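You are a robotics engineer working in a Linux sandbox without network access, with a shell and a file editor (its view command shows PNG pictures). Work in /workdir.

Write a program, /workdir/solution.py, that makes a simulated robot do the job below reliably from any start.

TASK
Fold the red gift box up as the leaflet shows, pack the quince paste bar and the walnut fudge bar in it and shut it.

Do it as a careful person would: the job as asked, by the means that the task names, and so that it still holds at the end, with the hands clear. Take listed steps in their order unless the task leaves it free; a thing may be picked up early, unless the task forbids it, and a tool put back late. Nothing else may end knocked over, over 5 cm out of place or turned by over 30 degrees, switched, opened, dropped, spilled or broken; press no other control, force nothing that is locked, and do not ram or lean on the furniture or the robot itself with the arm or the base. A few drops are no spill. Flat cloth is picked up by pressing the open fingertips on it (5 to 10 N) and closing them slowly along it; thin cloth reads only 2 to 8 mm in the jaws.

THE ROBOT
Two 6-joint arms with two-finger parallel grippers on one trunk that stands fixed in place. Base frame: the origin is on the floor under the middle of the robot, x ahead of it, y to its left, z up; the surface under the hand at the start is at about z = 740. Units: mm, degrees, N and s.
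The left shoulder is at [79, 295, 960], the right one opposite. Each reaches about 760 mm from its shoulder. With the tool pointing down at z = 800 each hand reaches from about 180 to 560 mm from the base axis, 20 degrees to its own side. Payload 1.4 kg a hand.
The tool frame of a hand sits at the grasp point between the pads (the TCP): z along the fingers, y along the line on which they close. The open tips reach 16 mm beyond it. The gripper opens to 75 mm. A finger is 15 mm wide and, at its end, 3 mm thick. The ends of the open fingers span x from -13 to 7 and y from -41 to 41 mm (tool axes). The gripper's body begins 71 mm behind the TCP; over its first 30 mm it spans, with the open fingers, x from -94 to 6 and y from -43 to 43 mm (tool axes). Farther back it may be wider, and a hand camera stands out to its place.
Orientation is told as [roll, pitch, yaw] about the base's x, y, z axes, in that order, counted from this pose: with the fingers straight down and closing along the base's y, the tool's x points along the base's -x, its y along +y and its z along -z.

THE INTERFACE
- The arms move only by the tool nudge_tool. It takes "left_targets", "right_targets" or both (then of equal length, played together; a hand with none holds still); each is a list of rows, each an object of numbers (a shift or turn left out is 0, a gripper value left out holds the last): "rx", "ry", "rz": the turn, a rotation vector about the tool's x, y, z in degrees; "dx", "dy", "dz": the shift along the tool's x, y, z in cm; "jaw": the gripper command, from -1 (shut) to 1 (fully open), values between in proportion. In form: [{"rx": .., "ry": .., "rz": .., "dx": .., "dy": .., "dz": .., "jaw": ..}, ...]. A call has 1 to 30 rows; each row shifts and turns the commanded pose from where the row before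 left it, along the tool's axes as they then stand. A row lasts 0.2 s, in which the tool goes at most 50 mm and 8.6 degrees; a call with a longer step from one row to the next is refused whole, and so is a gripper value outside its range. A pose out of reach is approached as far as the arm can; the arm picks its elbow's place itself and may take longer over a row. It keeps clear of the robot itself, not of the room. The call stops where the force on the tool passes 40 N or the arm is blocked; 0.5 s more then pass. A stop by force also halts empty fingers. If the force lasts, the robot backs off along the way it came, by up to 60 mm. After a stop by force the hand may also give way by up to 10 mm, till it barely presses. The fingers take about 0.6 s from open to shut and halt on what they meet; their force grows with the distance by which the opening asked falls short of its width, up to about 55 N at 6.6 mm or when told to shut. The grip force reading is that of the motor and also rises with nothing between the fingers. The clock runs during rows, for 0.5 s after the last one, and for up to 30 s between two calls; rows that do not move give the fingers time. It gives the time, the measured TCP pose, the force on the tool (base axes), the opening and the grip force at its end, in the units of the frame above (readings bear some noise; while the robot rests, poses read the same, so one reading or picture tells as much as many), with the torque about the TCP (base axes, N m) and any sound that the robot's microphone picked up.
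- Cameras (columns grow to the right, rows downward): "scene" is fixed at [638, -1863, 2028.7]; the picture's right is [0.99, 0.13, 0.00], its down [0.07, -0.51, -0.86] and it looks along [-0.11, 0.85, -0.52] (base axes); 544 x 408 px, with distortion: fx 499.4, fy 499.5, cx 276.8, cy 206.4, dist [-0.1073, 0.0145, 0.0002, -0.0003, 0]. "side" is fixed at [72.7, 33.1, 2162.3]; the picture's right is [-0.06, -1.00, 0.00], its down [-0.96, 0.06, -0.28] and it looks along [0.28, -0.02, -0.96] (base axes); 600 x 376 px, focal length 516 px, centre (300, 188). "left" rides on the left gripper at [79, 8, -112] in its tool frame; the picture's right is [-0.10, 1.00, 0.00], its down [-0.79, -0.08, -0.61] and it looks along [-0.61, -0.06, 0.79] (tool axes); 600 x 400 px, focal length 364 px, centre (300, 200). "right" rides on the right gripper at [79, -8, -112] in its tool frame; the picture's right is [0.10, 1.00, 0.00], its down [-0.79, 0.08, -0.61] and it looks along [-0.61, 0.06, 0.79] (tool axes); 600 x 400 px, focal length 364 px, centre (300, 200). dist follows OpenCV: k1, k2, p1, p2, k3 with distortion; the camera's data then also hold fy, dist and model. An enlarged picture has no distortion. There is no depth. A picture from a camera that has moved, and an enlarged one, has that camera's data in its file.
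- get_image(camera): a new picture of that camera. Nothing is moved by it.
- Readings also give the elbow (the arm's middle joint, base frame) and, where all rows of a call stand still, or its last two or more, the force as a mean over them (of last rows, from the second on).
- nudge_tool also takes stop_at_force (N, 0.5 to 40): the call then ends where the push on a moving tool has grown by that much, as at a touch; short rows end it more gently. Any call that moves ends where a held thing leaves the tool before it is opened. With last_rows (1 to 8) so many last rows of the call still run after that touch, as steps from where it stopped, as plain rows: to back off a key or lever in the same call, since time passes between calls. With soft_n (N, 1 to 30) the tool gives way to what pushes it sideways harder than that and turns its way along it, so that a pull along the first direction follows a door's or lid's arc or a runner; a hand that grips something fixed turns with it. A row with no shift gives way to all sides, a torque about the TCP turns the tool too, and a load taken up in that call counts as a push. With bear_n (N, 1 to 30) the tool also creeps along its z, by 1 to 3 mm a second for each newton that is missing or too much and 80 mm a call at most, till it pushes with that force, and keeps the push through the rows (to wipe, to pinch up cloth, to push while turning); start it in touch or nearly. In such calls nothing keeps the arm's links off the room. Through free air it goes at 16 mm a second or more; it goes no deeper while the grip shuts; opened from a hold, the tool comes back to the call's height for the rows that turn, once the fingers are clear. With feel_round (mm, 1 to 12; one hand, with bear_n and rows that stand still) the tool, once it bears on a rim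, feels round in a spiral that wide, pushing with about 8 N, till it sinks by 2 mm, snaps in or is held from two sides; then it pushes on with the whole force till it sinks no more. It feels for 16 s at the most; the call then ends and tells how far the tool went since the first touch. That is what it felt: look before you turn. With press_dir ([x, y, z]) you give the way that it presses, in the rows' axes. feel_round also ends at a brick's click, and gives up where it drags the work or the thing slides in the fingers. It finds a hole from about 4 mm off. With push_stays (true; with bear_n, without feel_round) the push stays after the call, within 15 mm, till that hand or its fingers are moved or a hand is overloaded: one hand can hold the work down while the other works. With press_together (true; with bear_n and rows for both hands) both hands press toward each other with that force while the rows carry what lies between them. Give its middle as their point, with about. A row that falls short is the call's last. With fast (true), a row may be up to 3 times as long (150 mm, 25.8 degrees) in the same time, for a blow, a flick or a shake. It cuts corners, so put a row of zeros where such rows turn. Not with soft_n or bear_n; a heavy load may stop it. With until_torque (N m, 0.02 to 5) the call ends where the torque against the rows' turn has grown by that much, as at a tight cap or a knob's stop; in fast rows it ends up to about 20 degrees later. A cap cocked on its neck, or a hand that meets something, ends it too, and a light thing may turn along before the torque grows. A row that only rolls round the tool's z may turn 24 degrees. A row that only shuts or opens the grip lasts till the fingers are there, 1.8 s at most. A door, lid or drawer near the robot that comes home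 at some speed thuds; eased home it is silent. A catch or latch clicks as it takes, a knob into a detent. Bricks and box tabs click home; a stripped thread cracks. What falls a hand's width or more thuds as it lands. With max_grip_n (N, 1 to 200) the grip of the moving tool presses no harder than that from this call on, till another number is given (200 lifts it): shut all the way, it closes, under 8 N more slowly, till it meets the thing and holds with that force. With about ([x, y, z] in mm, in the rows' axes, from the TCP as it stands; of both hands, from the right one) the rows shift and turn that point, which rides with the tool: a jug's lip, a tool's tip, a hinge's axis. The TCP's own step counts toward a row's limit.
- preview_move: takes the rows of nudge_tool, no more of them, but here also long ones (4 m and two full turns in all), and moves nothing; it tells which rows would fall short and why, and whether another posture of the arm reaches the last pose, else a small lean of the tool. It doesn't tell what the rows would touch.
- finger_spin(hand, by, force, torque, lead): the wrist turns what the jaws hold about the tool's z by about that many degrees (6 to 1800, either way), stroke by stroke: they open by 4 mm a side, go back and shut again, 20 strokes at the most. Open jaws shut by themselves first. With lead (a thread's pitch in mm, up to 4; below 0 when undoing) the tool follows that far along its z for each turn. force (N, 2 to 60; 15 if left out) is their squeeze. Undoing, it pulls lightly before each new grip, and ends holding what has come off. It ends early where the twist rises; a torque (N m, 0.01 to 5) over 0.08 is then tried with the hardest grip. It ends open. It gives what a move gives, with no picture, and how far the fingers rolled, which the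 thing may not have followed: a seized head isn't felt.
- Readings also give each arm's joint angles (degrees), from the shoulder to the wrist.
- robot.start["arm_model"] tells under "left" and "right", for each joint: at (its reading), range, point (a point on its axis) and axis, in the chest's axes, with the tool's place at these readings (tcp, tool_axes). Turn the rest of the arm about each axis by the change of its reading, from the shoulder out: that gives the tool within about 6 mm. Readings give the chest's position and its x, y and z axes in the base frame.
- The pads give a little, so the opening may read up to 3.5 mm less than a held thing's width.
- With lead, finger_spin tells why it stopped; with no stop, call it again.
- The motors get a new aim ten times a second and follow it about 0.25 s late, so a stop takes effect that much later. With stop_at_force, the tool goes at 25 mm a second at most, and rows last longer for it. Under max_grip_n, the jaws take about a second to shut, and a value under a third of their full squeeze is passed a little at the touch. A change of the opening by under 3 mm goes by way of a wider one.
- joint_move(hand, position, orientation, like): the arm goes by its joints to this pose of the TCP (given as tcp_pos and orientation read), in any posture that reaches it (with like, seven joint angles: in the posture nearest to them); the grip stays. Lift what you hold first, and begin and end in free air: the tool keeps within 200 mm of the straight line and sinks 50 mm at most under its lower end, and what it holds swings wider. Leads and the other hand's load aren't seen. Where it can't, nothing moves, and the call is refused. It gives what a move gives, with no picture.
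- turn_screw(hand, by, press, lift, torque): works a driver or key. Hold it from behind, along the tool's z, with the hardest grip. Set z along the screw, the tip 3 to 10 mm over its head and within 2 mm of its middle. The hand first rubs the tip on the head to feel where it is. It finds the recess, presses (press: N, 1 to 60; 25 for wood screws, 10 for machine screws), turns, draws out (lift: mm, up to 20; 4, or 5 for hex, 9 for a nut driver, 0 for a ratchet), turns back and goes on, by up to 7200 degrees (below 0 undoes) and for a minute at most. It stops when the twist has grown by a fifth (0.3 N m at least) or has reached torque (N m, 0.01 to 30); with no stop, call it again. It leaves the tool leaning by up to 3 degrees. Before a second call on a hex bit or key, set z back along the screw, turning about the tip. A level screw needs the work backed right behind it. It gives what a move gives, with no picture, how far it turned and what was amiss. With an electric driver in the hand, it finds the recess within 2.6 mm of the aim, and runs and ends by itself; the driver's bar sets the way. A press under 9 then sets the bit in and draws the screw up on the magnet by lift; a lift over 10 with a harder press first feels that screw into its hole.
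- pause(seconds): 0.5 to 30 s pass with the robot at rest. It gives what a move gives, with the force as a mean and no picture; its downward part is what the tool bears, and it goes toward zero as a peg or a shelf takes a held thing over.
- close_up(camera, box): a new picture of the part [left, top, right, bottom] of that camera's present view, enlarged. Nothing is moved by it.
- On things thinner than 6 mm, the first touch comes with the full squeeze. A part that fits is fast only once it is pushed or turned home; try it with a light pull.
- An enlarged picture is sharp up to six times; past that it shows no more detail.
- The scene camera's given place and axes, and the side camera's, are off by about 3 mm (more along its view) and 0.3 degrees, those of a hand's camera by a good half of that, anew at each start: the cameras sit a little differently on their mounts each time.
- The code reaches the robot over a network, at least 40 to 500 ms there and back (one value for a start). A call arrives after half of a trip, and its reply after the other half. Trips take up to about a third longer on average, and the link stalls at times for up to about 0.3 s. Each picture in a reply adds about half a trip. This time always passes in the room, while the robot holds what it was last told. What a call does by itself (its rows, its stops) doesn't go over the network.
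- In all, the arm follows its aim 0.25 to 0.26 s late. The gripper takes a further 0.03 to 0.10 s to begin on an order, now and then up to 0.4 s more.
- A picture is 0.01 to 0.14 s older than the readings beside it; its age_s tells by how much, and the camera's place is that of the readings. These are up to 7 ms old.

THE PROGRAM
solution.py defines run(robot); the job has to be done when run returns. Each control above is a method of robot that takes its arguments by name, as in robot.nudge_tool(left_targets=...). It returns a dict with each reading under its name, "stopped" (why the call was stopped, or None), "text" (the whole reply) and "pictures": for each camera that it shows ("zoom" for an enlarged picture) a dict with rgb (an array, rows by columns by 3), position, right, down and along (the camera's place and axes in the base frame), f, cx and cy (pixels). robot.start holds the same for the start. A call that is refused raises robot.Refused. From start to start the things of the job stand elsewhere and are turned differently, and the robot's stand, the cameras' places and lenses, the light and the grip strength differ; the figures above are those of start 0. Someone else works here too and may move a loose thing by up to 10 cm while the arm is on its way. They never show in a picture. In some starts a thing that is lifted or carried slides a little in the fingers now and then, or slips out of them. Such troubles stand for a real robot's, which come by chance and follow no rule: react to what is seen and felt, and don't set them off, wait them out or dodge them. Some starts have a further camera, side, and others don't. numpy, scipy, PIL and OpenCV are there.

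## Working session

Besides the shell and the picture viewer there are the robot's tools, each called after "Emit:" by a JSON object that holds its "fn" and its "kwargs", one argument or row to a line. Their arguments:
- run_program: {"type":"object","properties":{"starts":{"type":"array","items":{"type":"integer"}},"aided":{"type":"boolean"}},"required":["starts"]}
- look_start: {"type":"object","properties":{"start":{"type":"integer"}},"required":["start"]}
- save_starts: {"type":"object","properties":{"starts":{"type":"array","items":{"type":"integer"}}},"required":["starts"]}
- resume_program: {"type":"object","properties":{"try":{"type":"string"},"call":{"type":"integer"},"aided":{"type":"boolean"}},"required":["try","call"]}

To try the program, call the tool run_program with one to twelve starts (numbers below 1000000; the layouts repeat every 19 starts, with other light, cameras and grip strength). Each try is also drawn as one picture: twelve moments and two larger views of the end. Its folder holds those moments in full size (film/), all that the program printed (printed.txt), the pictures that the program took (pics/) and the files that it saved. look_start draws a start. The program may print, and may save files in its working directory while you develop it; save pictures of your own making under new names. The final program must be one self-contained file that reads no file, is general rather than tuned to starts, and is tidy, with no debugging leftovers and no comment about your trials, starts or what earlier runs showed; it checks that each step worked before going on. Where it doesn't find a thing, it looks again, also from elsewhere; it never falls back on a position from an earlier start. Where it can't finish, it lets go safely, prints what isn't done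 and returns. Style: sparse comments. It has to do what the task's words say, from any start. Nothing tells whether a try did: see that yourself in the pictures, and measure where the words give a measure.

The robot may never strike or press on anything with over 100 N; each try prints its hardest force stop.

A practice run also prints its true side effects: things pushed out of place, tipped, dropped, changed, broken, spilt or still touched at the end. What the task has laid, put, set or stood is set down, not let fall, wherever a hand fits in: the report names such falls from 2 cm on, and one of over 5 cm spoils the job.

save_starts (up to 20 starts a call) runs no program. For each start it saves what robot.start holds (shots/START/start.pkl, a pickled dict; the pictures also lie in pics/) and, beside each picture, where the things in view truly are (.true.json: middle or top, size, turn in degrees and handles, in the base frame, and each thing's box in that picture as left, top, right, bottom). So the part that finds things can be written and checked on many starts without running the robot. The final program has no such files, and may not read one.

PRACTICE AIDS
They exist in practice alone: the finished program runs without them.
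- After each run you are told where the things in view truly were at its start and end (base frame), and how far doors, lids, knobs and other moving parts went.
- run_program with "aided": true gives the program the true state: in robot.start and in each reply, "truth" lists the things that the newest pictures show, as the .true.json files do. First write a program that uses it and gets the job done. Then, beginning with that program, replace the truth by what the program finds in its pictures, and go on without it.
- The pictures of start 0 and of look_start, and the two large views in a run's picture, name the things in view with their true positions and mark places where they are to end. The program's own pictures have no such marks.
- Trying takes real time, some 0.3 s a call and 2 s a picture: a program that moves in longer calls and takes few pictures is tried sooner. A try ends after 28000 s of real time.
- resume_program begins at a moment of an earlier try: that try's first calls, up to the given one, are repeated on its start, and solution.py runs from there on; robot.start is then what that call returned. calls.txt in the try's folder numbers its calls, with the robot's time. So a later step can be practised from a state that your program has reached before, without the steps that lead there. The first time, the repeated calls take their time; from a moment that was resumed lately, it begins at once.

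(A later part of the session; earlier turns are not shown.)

```bash
cd /workdir; cat dev/e14.py; cat dev/exp.py; wc -l dev/*.py
```

```text
def go(robot):
    x=X(robot); L,R=x.L,x.R; rig=x.rig
    lid,fr=x.arms[::x.side]; U=-25
    x.look((0,-80,0),170)
    def arc(F,r,th,rad,tan,Hh,tip,**k):
        t=np.radians(th); e=vec(0,-np.cos(t),np.sin(t)); n=vec(0,np.sin(t),np.cos(t))
        return F(vec(U,-54.1,1.3)+r*e-1.3*n,Hh,-rad*e+tan*n,tip=tip,**k)
    for roll,D,N in ((6,25,4),(12,25,4),(3,25,4),(20,25,4),(6,12,3),(10,25,7)):
        F=x.F(x.side); Hh=hand(180,0,-roll); T=(0,-37.5,16.5)
        print('==',roll,D,N)
        x.mv(fr,[F((U,-123,12),Hh,jaw=1,tip=T),F((U,-123,0),Hh,tip=T,speed=35),F((U,-123,-3),Hh,(0,0,-2),tip=T),
                 F((U,-117,-3),Hh,(0,N,-2),tip=T,speed=20)],100,'in')
        x.mv(fr,[F((U,-117,-4),Hh,(0,N,-D),tip=T)],100,'hard')
        x.mv(fr,[F((U,-117,-4),Hh,(0,N,0),tip=T),arc(F,63,2,N,.5,Hh,T)],40,2)
        for th in (6,12,20,30,42):
            x.mv(fr,[arc(F,63,th,max(N,min(7,th/3)),min(5,th/4.5),Hh,T)],50,th)
            if x.T['front']<2 and not DRY: break
        x.mv(fr,[arc(F,65,th*.6,0,0,Hh,T),F((U,-135,30),Hh,tip=T)],80)
        if x.T['front']>5: break
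    x.st(fr,'end'); x.mark('lifted')


np.set_printoptions(precision=1,suppress=True,linewidth=170)
SHORT={'front wall':'front','back wall':'back','lid':'lid','tuck flap':'tuck'}
for _s,_n in (('left','L'),('right','R')):
    for _a,_b in (('front ear','fear'),('back ear','bear'),('lid wing','wing'),('outer wall','outer'),('wall top','top'),('inner wall','inner')): SHORT[_s+' '+_a]=_b+_n
def truth(r):
    out={}
    for t in r.get('truth',[]):
        if t['name']=='red gift box': out['box']=(t['centre'],t['yaw'],t['tilt'])
        elif 'now' in t: out[SHORT[t['name'][13:]]]=t['now']
        elif 'bar' in t['name']: out[t['name'].split()[0]]=(t['centre'],t['yaw'])
    return out
def run(robot):
    robot=Logged(robot)
    try: go(robot)
    finally: robot.save()
DRY=False
class X(Job):
    """experiment helper: works in the true box frame"""
    def __init__(s,robot):
        s.robot=robot; s.T={}; s.extra={}
        if STATE:
            import base64,zlib
            d=_pk.loads(zlib.decompress(base64.b64decode(STATE))); now=robot.start
            for c in d['start']['pictures'].values(): c['rgb']=np.zeros((8,8,3),'u1')
            robot.start=d['start']; s.rig=Rig(robot); s.T=d['T']; robot.n=d['n']; s.extra=d.get('extra',{})
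            for a in s.rig.arms:
                a.rest_at(d[a.name]['aim']); a.__dict__.update(d[a.name])
        else: s.rig=Rig(robot)
        s.L,s.R=s.left,s.right=s.arms=s.rig.arms; s.__dict__.update(s.extra)
        s.upd(robot.start)
        take=s.rig.take
        def tk(r): s.upd(r); return take(r)
        s.rig.take=tk
    def mark(s,name):
        s.extra={k:getattr(s,k) for k in ('side','near','far') if hasattr(s,k)}
        st={k:v for k,v in s.robot.start.items() if k not in('truth','pictures','text')}
        st['pictures']={c:{k:v for k,v in p.items() if k!='rgb'} for c,p in s.robot.start['pictures'].items()}
        d=dict(start=st,T=s.T,n=s.robot.n,extra=s.extra,**{a.name:{k:getattr(a,k) for k in('cal','side','jaw','aim','sent','q','want','trim','push','tip')} for a in s.rig.arms})
        _pk.dump(d,open(f'mark_{name}.pkl','wb')); print('MARK',name,s.robot.n)
    def home(s):
        for a,k in ((s.L,1),(s.R,-1)): s.rig.jump(a,vec(330,k*300,930),DOWN)
    def survey(s):
        s.home(); box=s.box; S=[]
        for a,k in ((s.L,1),(s.R,-1)):
            for *w,d in SURVEY:
                q=survey_joints(a,box.at(0,20),w,d); P=a.true(q)
                s.rig.swing({a:Step(*P,tip=(0,0,0))},rest=3)
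                if DRY: continue
                v=s.rig.look(a); t=sight(v,box)
                if t: S.append((v,t))
                else: print('no sight',a.name,w)
            s.rig.swing({a:Step(vec(330,k*300,930),DOWN)})
        if not DRY:
            b,m=calibrate(S,box,(.3,.3,.3)); print('cal',b.state,m,[a.cal.round(2).tolist() for a in s.rig.arms])
    def upd(s,r):
        s.T.update(truth(r))
    def note(s,tag,*arms):
        for a in arms: s.st(a,tag)
    @property
    def box(s):
        c,y,_=s.T['box']; return Box(c[0],c[1],y,**{k:v for k,v in s.T.items() if k in PANELS})
    def F(s,side=1): return Frame(s.box,side)
    def mv(s,a,steps,speed=120,tag=None,**k):
        s.rig.move({a:steps},speed,**k)
        if tag is not None: s.st(a,tag)
    def go(s,a,step,**k): s.rig.swing({a:step},**k)
    def st(s,a,tag=''):
        b=s.box; tip=b.local(a.point()); g=a.step(); w=np.degrees(logm(g.R@a.pose()[1].T))@b.R
        snd=[l for l in s.rig.last.get('text','').split('\n') if 'sound' in l or 'click' in l or 'heard' in l]
        i=lambda v:'(%d %d %d)'%tuple(np.round(v))
        print(tag,a.name[0],s.robot.n,'tip',i(tip),'err',i(b.local(g.at)-tip),'rot',i(w),'F',i(a.force@b.R),'w%.1f'%a.width,'|',s.state(),*snd)
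    def state(s):
        return ' '.join(f'{k}={v:.0f}' for k,v in s.T.items() if k not in('quince','walnut','box') and abs(v)>0.5)+' box %d,%d,%d %d %d'%(*s.T['box'][0],*s.T['box'][1:])
    def look(s,c=(0,0,20),w=220,cam='side'):
        c0=s.robot.start['pictures'][cam]; d=s.box.at(*c)-c0['position']; z=d@c0['along']
        x=c0['cx']+c0['f']*(d@c0['right'])/z; y=c0['cy']+c0['f']*(d@c0['down'])/z; w=w*c0['f']/z
        W,H=(600,376) if cam=='side' else (544,408)
        s.upd(s.robot.close_up(camera=cam,box=[max(0,int(x-w)),max(0,int(y-.66*w)),min(W,int(x+w)),min(H,int(y+.66*w))])); print('   look',s.state())
    def pause(s,t,a,tag=''):
        s.rig.take(s.robot.pause(seconds=t)); s.st(a,f'{tag} +{t}s')
  305 dev/arm.py
  222 dev/arm_old.py
   66 dev/boxm.py
   38 dev/dry.py
   31 dev/e1.py
   19 dev/e10.py
   28 dev/e11.py
   19 dev/e12.py
   31 dev/e13.py
   20 dev/e14.py
   56 dev/e2.py
   25 dev/e3.py
   48 dev/e4.py
   22 dev/e5.py
   12 dev/e6.py
   28 dev/e7.py
   22 dev/e8.py
   34 dev/e9.py
   82 dev/exp.py
   29 dev/job.py
   77 dev/kin.py
   13 dev/lib.py
   13 dev/log.py
   46 dev/plan.py
   20 dev/rect.py
   21 dev/sheet.py
   13 dev/t1.py
   23 dev/t10.py
   19 dev/t11.py
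   19 dev/t12.py
    5 dev/t13.py
   11 dev/t14.py
   11 dev/t15.py
   20 dev/t16.py
    9 dev/t17.py
   19 dev/t18.py
   24 dev/t2.py
   12 dev/t3.py
   55 dev/t4.py
   31 dev/t5.py
   21 dev/t6.py
    9 dev/t7.py
   13 dev/t8.py
   12 dev/t9.py
  149 dev/vis.py
 1802 total
```

Emit:
{"fn": "resume_program", "kwargs": {
  "try": "028_start17",
  "call": 42,
  "aided": true
}}

```text
start 17: the program ran to its end; ended at 150 s after 36 calls; force stops 0; side effects: gift box is still touched; picture: runs/029_start17/film.png
truly, at the start (base frame, mm): red gift box middle [458.0, -45.0, 741.0], turned -49.0 degrees; quince paste bar middle [435.0, 341.0, 749.0], turned -130.0 degrees; red gift box inside top [461.0, -43.0, 743.0], turned -49.0 degrees; walnut fudge bar middle [392.0, -300.0, 749.0], turned -36.0 degrees; red gift box left inner wall middle [333.0, 101.0, 741.0], turned to 0.0 degrees (shut 90.0, open 0.0); red gift box left wall top middle [356.0, 74.0, 741.0], turned to 0.0 degrees (shut 90.0, open 0.0); red gift box left front ear middle [322.0, -18.0, 741.0], turned to -0.0 degrees (shut 90.0, open 0.0); red gift box left outer wall middle [379.0, 47.0, 741.0], turned to -0.0 degrees (shut 90.0, open 0.0); red gift box left back ear middle [452.0, 93.0, 741.0], turned to 0.0 degrees (shut 90.0, open 0.0); red gift box front wall middle [392.0, -101.0, 741.0], turned to 0.0 degrees (shut 90.0, open 0.0); red gift box left lid wing middle [522.0, 143.0, 741.0], turned to 0.0 degrees (shut 90.0, open 0.0); red gift box back wall middle [524.0, 11.0, 741.0], turned to -0.0 degrees (shut 90.0, open 0.0); red gift box right front ear middle [464.0, -183.0, 741.0], turned to -0.0 degrees (shut 90.0, open 0.0); red gift box lid middle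 [588.0, 66.0, 741.0], turned to -0.0 degrees (shut 90.0, open 0.0); red gift box right outer wall middle [536.0, -137.0, 741.0], turned to -0.0 degrees (shut 90.0, open 0.0)
truly, at the end (base frame, mm): red gift box middle [444.0, -34.0, 741.0], turned -19.0 degrees; quince paste bar middle [435.0, 341.0, 749.0], turned -130.0 degrees; red gift box inside top [445.0, -31.0, 743.0], turned -19.0 degrees; walnut fudge bar middle [392.0, -300.0, 749.0], turned -36.0 degrees; red gift box front wall middle [416.0, -114.0, 752.0], turned to 19.0 degrees (shut 90.0, open 0.0); red gift box back wall middle [472.0, 48.0, 741.0], turned to 0.0 degrees (shut 90.0, open 0.0); red gift box left outer wall middle [329.0, 5.0, 742.0], turned to 0.0 degrees (shut 90.0, open 0.0); red gift box left front ear middle [314.0, -78.0, 752.0], turned to 0.0 degrees (shut 90.0, open 0.0); red gift box left back ear middle [369.0, 82.0, 742.0], turned to 0.0 degrees (shut 90.0, open 0.0); red gift box left wall top middle [296.0, 17.0, 742.0], turned to -0.0 degrees (shut 90.0, open 0.0); red gift box right front ear middle [519.0, -149.0, 752.0], turned to 0.0 degrees (shut 90.0, open 0.0); red gift box right outer wall middle [558.0, -74.0, 741.0], turned to 0.0 degrees (shut 90.0, open 0.0); red gift box right back ear middle [574.0, 11.0, 742.0], turned to 0.0 degrees (shut 90.0, open 0.0); red gift box left inner wall middle [262.0, 28.0, 742.0], turned to -0.0 degrees (shut 90.0, open 0.0); red gift box lid middle [500.0, 128.0, 742.0], turned to -0.0 degrees (shut 90.0, open 0.0); red gift box left lid wing middle [404.0, 161.0, 742.0], turned to 0.0 degrees (shut 90.0, open 0.0)
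truly, parts that move: red gift box left inner wall turns from 90 (shut) to 0 (open) degrees: 0 at the start, 0 to 0 on the way, -0 at the end; red gift box left wall top turns from 90 (shut) to 0 (open) degrees: 0 at the start, 0 to 0 on the way, -0 at the end; red gift box left front ear turns from 90 (shut) to 0 (open) degrees: -0 at the start, -0 to -0 on the way, 0 at the end; red gift box left outer wall turns from 90 (shut) to 0 (open) degrees: -0 at the start, -0 to -0 on the way, 0 at the end; red gift box left back ear turns from 90 (shut) to 0 (open) degrees: 0 at the start, 0 to 0 on the way, 0 at the end; red gift box front wall turns from 90 (shut) to 0 (open) degrees: 0 at the start, 0 to 45 on the way, 19 at the end; red gift box left lid wing turns from 90 (shut) to 0 (open) degrees: 0 at the start, 0 to 0 on the way, 0 at the end; red gift box back wall turns from 90 (shut) to 0 (open) degrees: -0 at the start, -0 to -0 on the way, 0 at the end
-25 -118 2) err (0 1 0) rot (0 -1 0) F (2 -3 -3) w74.9 | front=3 box 444,-34,741 -19 0
6 r 52 tip (-30 -103 13) err (5 -14 -7) rot (-2 -2 0) F (1 1 -2) w74.9 | front=1 box 444,-34,741 -19 0
== 3 25 4
in r 54 tip (-24 -118 -2) err (-1 1 -1) rot (0 0 0) F (-3 -7 0) w74.9 | front=1 box 444,-34,741 -19 0
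hard r 55 tip (-26 -118 -6) err (1 1 2) rot (1 -1 0) F (2 -4 21) w74.9 | front=1 box 444,-34,741 -19 0
2 r 56 tip (-24 -117 2) err (-1 0 0) rot (0 0 0) F (2 -2 -4) w74.9 | front=3 box 444,-34,741 -19 0
6 r 57 tip (-24 -117 6) err (-1 0 1) rot (0 0 0) F (1 -3 -4) w74.9 | front=6 box 444,-34,741 -19 0
12 r 58 tip (-25 -100 20) err (0 -16 -7) rot (-2 0 0) F (1 0 -2) w74.9 | front=1 box 444,-34,741 -19 0
== 20 25 4
in r 60 tip (-24 -118 -1) err (-1 1 -2) rot (0 0 0) F (-1 -7 2) w74.9 |  box 444,-34,741 -19 0
hard r 61 tip (-25 -121 -6) err (0 4 2) rot (1 -1 0) F (0 -6 26) w74.4 |  box 444,-34,741 -19 0
2 r 62 tip (-23 -117 3) err (-2 0 -1) rot (0 0 0) F (2 -3 -4) w75.0 | front=2 box 444,-34,741 -19 0
6 r 63 tip (-29 -103 15) err (4 -14 -8) rot (-2 -1 0) F (-1 0 -2) w75.0 | front=1 box 444,-34,741 -19 0
== 6 12 3
in r 65 tip (-25 -118 -2) err (0 1 -1) rot (1 0 0) F (-2 -5 1) w75.0 | front=1 box 444,-34,741 -19 0
hard r 66 tip (-26 -119 -4) err (1 2 0) rot (1 0 0) F (0 -4 11) w75.0 | front=1 box 444,-34,741 -19 0
2 r 67 tip (-25 -118 1) err (0 1 1) rot (1 0 0) F (1 -2 -3) w75.0 | front=2 box 444,-34,741 -19 0
6 r 68 tip (-25 -110 11) err (0 -7 -4) rot (-1 0 0) F (1 -1 -2) w75.0 | front=1 box 444,-34,741 -19 0
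== 10 25 7
in r 70 tip (-26 -117 -1) err (1 0 -2) rot (-1 -1 0) F (-1 -9 0) w75.0 | front=1 box 444,-34,741 -19 0
hard r 71 tip (-28 -118 -5) err (3 1 1) rot (0 -1 0) F (2 -5 22) w75.0 | front=1 box 444,-34,741 -19 0
2 r 72 tip (-25 -116 5) err (0 -1 -3) rot (0 -1 0) F (3 -5 -3) w75.0 | front=5 box 444,-34,741 -19 0
6 r 73 tip (-25 -116 8) err (0 -1 -2) rot (0 -1 0) F (3 -6 -4) w75.0 | front=8 box 444,-34,741 -19 0
12 r 74 tip (-25 -115 14) err (0 -1 -1) rot (0 -1 0) F (3 -6 -5) w75.0 | front=13 box 444,-34,741 -19 0
20 r 75 tip (-25 -112 24) err (0 -2 -2) rot (0 -1 0) F (2 -7 -6) w75.0 | front=22 box 444,-34,741 -19 0
30 r 76 tip (-25 -106 36) err (0 -4 -4) rot (0 -1 0) F (2 -6 -4) w75.0 | front=34 box 444,-34,741 -19 0
42 r 77 tip (-27 -98 45) err (2 -4 -2) rot (0 -1 0) F (2 -5 -2) w75.0 | front=45 box 444,-34,741 -19 0
end r 78 tip (-25 -135 28) err (0 0 2) rot (0 0 0) F (2 3 -1) w75.0 | front=19 box 444,-34,741 -19 0
MARK lifted 78
real time 122.0 calls 78
```

```bash
cd /workdir; cat runs/029_start17/printed.txt | head -20; cat dev/arm.py
```

```text
   look  box 444,-34,741 -19 0
== 6 25 4
in r 44 tip (-23 -117 -2) err (-2 0 -1) rot (0 0 0) F (0 -6 1) w75.2 |  box 444,-34,741 -19 0
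hard r 45 tip (-25 -118 -7) err (0 1 3) rot (1 0 0) F (2 -2 21) w75.1 |  box 444,-34,741 -19 0
2 r 46 tip (-22 -117 1) err (-3 0 1) rot (1 0 0) F (1 -3 -4) w75.2 | front=1 box 444,-34,741 -19 0
6 r 47 tip (-28 -108 11) err (3 -9 -5) rot (-1 -1 0) F (0 0 -2) w75.2 | front=1 box 444,-34,741 -19 0
== 12 25 4
in r 49 tip (-26 -118 -2) err (1 1 -1) rot (0 -1 0) F (-2 -8 3) w75.2 | front=1 box 444,-34,741 -19 0
hard r 50 tip (-27 -120 -6) err (2 3 2) rot (1 -1 0) F (2 -3 22) w74.6 |  box 444,-34,741 -19 0
2 r 51 tip (-25 -118 2) err (0 1 0) rot (0 -1 0) F (2 -3 -3) w74.9 | front=3 box 444,-34,741 -19 0
6 r 52 tip (-30 -103 13) err (5 -14 -7) rot (-2 -2 0) F (1 1 -2) w74.9 | front=1 box 444,-34,741 -19 0
== 3 25 4
in r 54 tip (-24 -118 -2) err (-1 1 -1) rot (0 0 0) F (-3 -7 0) w74.9 | front=1 box 444,-34,741 -19 0
hard r 55 tip (-26 -118 -6) err (1 1 2) rot (1 -1 0) F (2 -4 21) w74.9 | front=1 box 444,-34,741 -19 0
2 r 56 tip (-24 -117 2) err (-1 0 0) rot (0 0 0) F (2 -2 -4) w74.9 | front=3 box 444,-34,741 -19 0
6 r 57 tip (-24 -117 6) err (-1 0 1) rot (0 0 0) F (1 -3 -4) w74.9 | front=6 box 444,-34,741 -19 0
12 r 58 tip (-25 -100 20) err (0 -16 -7) rot (-2 0 0) F (1 0 -2) w74.9 | front=1 box 444,-34,741 -19 0
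== 20 25 4
in r 60 tip (-24 -118 -1) err (-1 1 -2) rot (0 0 0) F (-1 -7 2) w74.9 |  box 444,-34,741 -19 0
hard r 61 tip (-25 -121 -6) err (0 4 2) rot (1 -1 0) F (0 -6 26) w74.4 |  box 444,-34,741 -19 0


PLAY = np.radians([0.2, 0.0, 0.0, 0.12, 0.18, 0.18])
LAG = vec(0.1, 0.1, 0.1, 0.6, 0.6, 0.6)
STIFF = vec(80, 80, 80, 40, 10, 10) * 1000
TIP = vec(0, 0, 16)
MIDDLE = vec(400, 0, TABLE)
HAND = np.array([(x, y, -82, 12) for x in (-83, -44, -5) for y in (-32, 0, 32)]
                + [(-44.5, 0, z, 31) for z in (-105, -135, -170)]
                + [(79, 0, -112, 20), (40, 0, -118, 9), (5, 0, -124, 9)], float)


class Failed(Exception):
    pass


class Step:
    """A pose of a hand, told by a working point on it (`tip`, tool axes), and the force to exert there."""

    def __init__(self, at, R, push=(0, 0, 0), jaw=None, tip=TIP, speed=None):
        self.at, self.R, self.push, self.jaw, self.tip, self.speed = at, R, vec(*push), jaw, vec(*tip), speed
        self.p = at - R @ self.tip

    def but(self, shift=(0, 0, 0), **changes):
        same = dict(at=self.at + shift, R=self.R, push=self.push, jaw=self.jaw, tip=self.tip)
        return Step(**{**same, **changes})


def hand(camera, pitch=0.0, roll=0.0):
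    """Fingers down with the camera at that azimuth; the body then leans to the tool's y (roll) and x (pitch)."""
    return turn((0, 0, 1), camera - 180) @ DOWN @ turn((1, 0, 0), roll) @ turn((0, 1, 0), -pitch)


class Frame:
    """The box's frame, mirrored in u if side is -1, so that one routine serves both sides."""

    def __init__(self, box, side=1):
        self.R, self.t, self.flip = box.R * (side, 1, 1), box.t, vec(1, side, 1)

    def at(self, *uvw):
        return self.R @ vec(*uvw) + self.t

    def local(self, p):
        return (p - self.t) @ self.R

    def __call__(self, at, R, push=(0, 0, 0), jaw=None, tip=TIP, speed=None):
        return Step(self.at(*at), self.R @ R * self.flip, self.R @ vec(*push), jaw, self.flip * tip, speed)


class Arm:
    """One arm: its calibration, and the command that leads it through the joints' friction."""

    def __init__(self, name, start):
        self.name = name
        self.chain = Chain(start['arm_model'][name], vec(*start['chest position']))
        self.cal = np.zeros(18)
        self.band = np.radians([0.25, 1.15, 1.1, 1.2, 0.9, 0.8])
        self.jaw = 1.0
        self.read(start)
        self.sent = p, R = self.chain.fk(self.q)[:2]
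        self.rest_at(self.q)
        view = View(start['pictures'][name])
        self.mount = R.T @ (view.p - p), R.T @ view.R

    def rest_at(self, q):
        self.aim, self.want, self.side, self.trim = q, q, np.zeros(6), np.zeros(6)
        self.push, self.tip = np.zeros(3), TIP

    def read(self, reply):
        n = self.name
        q = np.radians(np.array(reply[n + '_joint angles'])[REAL])
        self.q = self.chain.ik(vec(*reply[n + '_tcp_pos']), from_rpy(reply[n + '_orientation']), q, False)[0]
        self.force = vec(*reply[n + '_wrist_force'])
        self.width = reply[n + '_width']

    def true(self, q, side=0.0, cal=None):
        cal = self.cal if cal is None else cal
        p, R = self.chain.fk(q + np.radians(cal[:6]) - PLAY * side)[:2]
        E = expm(np.radians(cal[9:12]))
        return E @ (p - MIDDLE) + MIDDLE + cal[6:9], E @ R

    def pose(self):
        return self.true(self.q, self.side)

    def point(self):
        p, R = self.pose()
        return p + R @ self.tip

    def step(self):
        """Where the arm is meant to be now."""
        p, R = self.true(self.aim)
        return Step(p + R @ self.tip, R, self.push, self.jaw, self.tip)

    def jacobian(self):
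        _, R, J, _ = self.chain.fk(self.aim)
        return np.vstack([J[:3] + np.cross(J[3:].T, R @ self.tip).T, J[3:]])

    def camera(self, q, side=0.0, cal=None):
        cal = self.cal if cal is None else cal
        p, R = self.true(q, side, cal)
        return p + R @ (self.mount[0] + cal[12:15]), R @ self.mount[1] @ expm(np.radians(cal[15:]))

    def aimed(self, eye, at, roll=0.0):
        """The tool pose that puts the camera at `eye`, looking at `at`."""
        z = unit(at - eye)
        x = unit(np.cross(vec(0, 0, 1), z))
        R = np.c_[x, np.cross(z, x), z] @ turn((0, 0, 1), roll) @ self.mount[1].T
        return eye - R @ self.mount[0], R

    def joints(self, p, R, near):
        E, off = expm(np.radians(self.cal[9:12])), np.radians(self.cal[:6])
        q = self.chain.ik(E.T @ (p - MIDDLE - self.cal[6:9]) + MIDDLE, E.T @ R, near + off, False)
        return q[0] - off, q[1]

    def solve(self, p, R):
        """Joints for a true pose, elbow up, whatever the present posture."""
        q = self.joints(p, R, np.radians([25, 30, 95, 45, 90, 0]))[0]
        q[5] = (q[5] + np.pi) % (2 * np.pi) - np.pi
        return self.joints(p, R, q)

    def distance(self, p):
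        return np.linalg.norm((p - self.chain.points[0])[:2])

    def easy(self, p):
        """The orientation with a straight wrist at p, leaning outward only as far as the reach demands."""
        x, y, _ = self.chain.points[0] - p
        return hand(np.degrees(np.arctan2(y, x)), np.clip((self.distance(p) - 450) * 0.27, 0, 35))

    def balls(self, q):
        """Spheres (x, y, z, radius) round the hand without its fingertips, its camera and the forearm."""
        p, R = self.true(q)
        points = self.chain.fk(q)[3]
        points = points + (p + R @ vec(-44.5, 0, -131) - points[5])
        out = [np.c_[p + HAND[:, :3] @ R.T, HAND[:, 3]], np.r_[points[4], 42], np.r_[points[3], 42]]
        out += [np.r_[points[3] + (points[2] - points[3]) * s, 40] for s in (0.2, 0.4, 0.6, 0.8, 1)]
        return np.vstack(out)

    def room(self, q):
        return np.degrees(np.minimum(q - self.chain.lo, self.chain.hi - q).min())

    def row(self, q):
        """The next row, which takes the joints to q and bends their springs for the wanted push."""
        lead, self.aim = LAG * (q - self.aim), q
        want = q + self.trim
        self.side, self.want = np.clip(self.side + (want - self.want) / np.radians(0.25), -1, 1), want
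        bend = self.jacobian()[:3].T @ self.push / STIFF
        qc = np.clip(want + bend + (self.band + PLAY) * self.side + lead, self.chain.lo + 0.01, self.chain.hi - 0.01)
        p, R = self.chain.fk(qc)[:2]
        p0, R0 = self.sent
        d, w = R0.T @ (p - p0), logm(R0.T @ R)
        k = min(1, 48 / max(np.linalg.norm(d), 1e-9), 0.147 / max(np.linalg.norm(w), 1e-9))
        self.sent = p0 + R0 @ d * k, R0 @ expm(w * k)
        values = np.r_[d * k / 10, np.degrees(w * k), self.jaw]
        return dict(zip(('dx', 'dy', 'dz', 'rx', 'ry', 'rz', 'jaw'), map(float, values)))


class Rig:
    def __init__(self, robot):
        self.robot = robot
        self.left, self.right = Arm('left', robot.start), Arm('right', robot.start)
        self.arms = self.left, self.right
        self.last = robot.start

    def take(self, reply):
        self.last = reply
        for arm in self.arms:
            arm.read(reply)
        return reply

    def jump(self, arm, p, R):
        q = arm.joints(p, R, arm.q)[0]
        p, R = arm.chain.fk(q)[:2]
        self.take(self.robot.joint_move(hand=arm.name, position=p.tolist(), orientation=to_rpy(R).tolist()))
        arm.sent = p, R
        arm.rest_at(q)

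    def play(self, rows, **options):
        for i in range(0, len(next(iter(rows.values()))), 30):
            reply = self.take(self.robot.nudge_tool(
                **{arm.name + '_targets': r[i:i + 30] for arm, r in rows.items()}, **options))
            if reply['stopped']:
                raise Failed(reply['stopped'])
            if 'out of reach' in reply['text']:
                raise Failed([l for l in reply['text'].split('\n') if 'out of reach' in l][0])
        return reply

    def move(self, paths, speed=120.0, rest=1, trimmed=False, **options):
        """Leads each arm through its list of steps; the lists are played together."""
        rows = {arm: [] for arm in paths}
        for goals in zip(*paths.values()):
            n, starts = 1, []
            for arm, goal in zip(paths, goals):
                arm.tip = goal.tip
                here, pace = arm.step(), goal.speed or speed
                twist = logm(here.R.T @ goal.R)
                starts.append((here, twist, arm.trim))
                n = max(n, np.linalg.norm(goal.at - here.at) / (0.2 * pace), np.linalg.norm(goal.push - here.push) / 5,
                        np.degrees(np.linalg.norm(twist)) / min(6.5, 0.15 * pace),
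                        0 if goal.jaw is None else 1.5 * abs(goal.jaw - here.jaw))
            n = int(np.ceil(n - 0.05))
            for arm, goal, (here, twist, trim) in zip(paths, goals, starts):
                for s in np.arange(1, n + 1) / n:
                    R = here.R @ expm(twist * s)
                    q, miss = arm.joints(here.at + (goal.at - here.at) * s - R @ goal.tip, R, arm.aim)
                    if miss > 1 or arm.room(q) < 0:
                        print('REACH', arm.name, goal.at.round(), miss, np.degrees(q).round())
                    balls = arm.balls(q)
                    if (balls[:, 2] - balls[:, 3]).min() < TABLE:
                        raise Failed('low %s %s' % (arm.name, goal.at.round()))
                    arm.push, arm.trim = here.push + (goal.push - here.push) * s, trim * (1 if trimmed else 1 - s)
                    if goal.jaw is not None:
                        arm.jaw = here.jaw + (goal.jaw - here.jaw) * s
                    rows[arm].append(arm.row(q))
        for arm in paths:
            rows[arm] += [arm.row(arm.aim) for _ in range(rest)]
        return self.play(rows, **options)

    def settle(self, arms, within=1.0, tries=2, loose=None, gain=0.9):
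        """Trims the commands until the working points are where they are meant to be, except along `loose`."""
        for _ in range(tries):
            rows = {}
            for arm in arms:
                goal = arm.step()
                e, w = goal.at - arm.point(), logm(goal.R @ arm.pose()[1].T)
                if loose is not None:
                    e = e - loose * (e @ loose)
                if np.linalg.norm(e) > within or np.linalg.norm(w) > 0.025 * within:
                    arm.trim = arm.trim + gain * np.linalg.solve(arm.jacobian(), np.r_[e, w])
                    rows[arm] = [arm.row(arm.aim) for _ in range(2)]
            if not rows:
                break
            self.play(rows)

    def swing(self, goals, speed=250.0, rest=1):
        """Takes the arms through free air to these steps, straight in the joints' space."""
        ends = {arm: arm.solve(goal.p, goal.R) for arm, goal in goals.items()}
        n = 1
        for arm, (q, miss) in ends.items():
            if miss > 1 or arm.room(q) < 0:
                print('REACH', arm.name, goals[arm].at.round(), miss, np.degrees(q).round())
            poses = [arm.true(arm.aim + (q - arm.aim) * s) for s in np.linspace(0, 1, 11)]
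            for a, b in zip(poses, poses[1:]):
                n = max(n, 10 * np.linalg.norm(b[0] - a[0]) / (0.18 * speed), 10 * np.degrees(np.linalg.norm(logm(a[1].T @ b[1]))) / 7.5)
            arm.push, arm.trim, arm.tip = np.zeros(3), np.zeros(6), goals[arm].tip
            if goals[arm].jaw is not None:
                arm.jaw = goals[arm].jaw
        steps = np.linspace(0, 1, int(np.ceil(n)) + 1)[1:].tolist() + [1] * rest
        return self.play({arm: [arm.row(q0 + (q - q0) * s) for q0 in [arm.aim] for s in steps] for arm, (q, _) in ends.items()})

    def look(self, arm):
        view = View(self.robot.get_image(camera=arm.name)['pictures'][arm.name])
        R = view.R @ arm.mount[1].T
        view.arm, view.side = arm, arm.side.copy()
        view.q = arm.chain.ik(view.p - R @ arm.mount[0], R, arm.q, False)[0]
        view.p, view.R = arm.camera(view.q, view.side)
        return view


CAL_SPREAD = vec(3, 3, 3, 4, 3, 3, 12, 12, 12, 1, 1, 1, 1.7, 1.7, 1.7, 0.2, 0.2, 0.2)


def sight(view, box):
    """The camera's pose in the flat blank's frame, from the blank's outline; None if it isn't seen well."""
    box, shifts, close = fit_box([view], box, dict(x=40, y=40, yaw=10), (25, 5), (40, 30, 20, 12, 8, 5, 3, 3))
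    if sum(close.values()) >= 110:
        return box.local(view.p + shifts[0, :3]), box.R.T @ expm(np.radians(shifts[0, 3:])) @ view.R


def calibrate(sights, box, spread=(30, 30, 3)):
    """Fits both arms' errors and the blank's place to the sights. Returns the blank and each sight's miss."""
    arms = list(dict.fromkeys(view.arm for view, _ in sights))

    def unpack(x):
        return (box.but(**{n: box[n] + d * s for n, d, s in zip(('x', 'y', 'yaw'), x, spread)}),
                dict(zip(arms, x[3:].reshape(-1, 18) * CAL_SPREAD)))

    def errors(x):
        model, cals = unpack(x)
        out = []
        for view, (p, R) in sights:
            p1, R1 = view.arm.camera(view.q, view.side, cals[view.arm])
            p2, R2 = model.at(*p), model.R @ R
            out.append(np.r_[p1 - p2 + (R1 - R2)[:, 2] * 160, np.degrees(logm(R1 @ R2.T)) * 4])
        return np.r_[np.ravel(out), 0.7 * x]

    fit = least_squares(errors, np.zeros(3 + 18 * len(arms)))
    box, cals = unpack(fit.x)
    for arm in arms:
        arm.cal = cals[arm]
    return box, np.linalg.norm(fit.fun[:6 * len(sights)].reshape(-1, 6), axis=1)


SURVEY = [(65, 90, 35, 380), (15, 75, -70, 290), (50, 112, 70, 290), (55, 66, -60, 290), (15, 103, 0, 270), (52, 66, 45, 290)]


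def survey_joints(arm, at, wrist, distance):
    """Joints with the given wrist angles that put `at` in the middle of the picture, the hand well off the table."""
    def miss(q):
        p, R = arm.camera(np.r_[q, np.radians(wrist)])
        return p + R[:, 2] * distance - at
    while True:
        q = np.r_[least_squares(miss, np.radians([25, 20, 100])).x, np.radians(wrist)]
        if arm.true(q)[0][2] > TABLE + 85 or distance > 500:
            return q
        distance += 10
```

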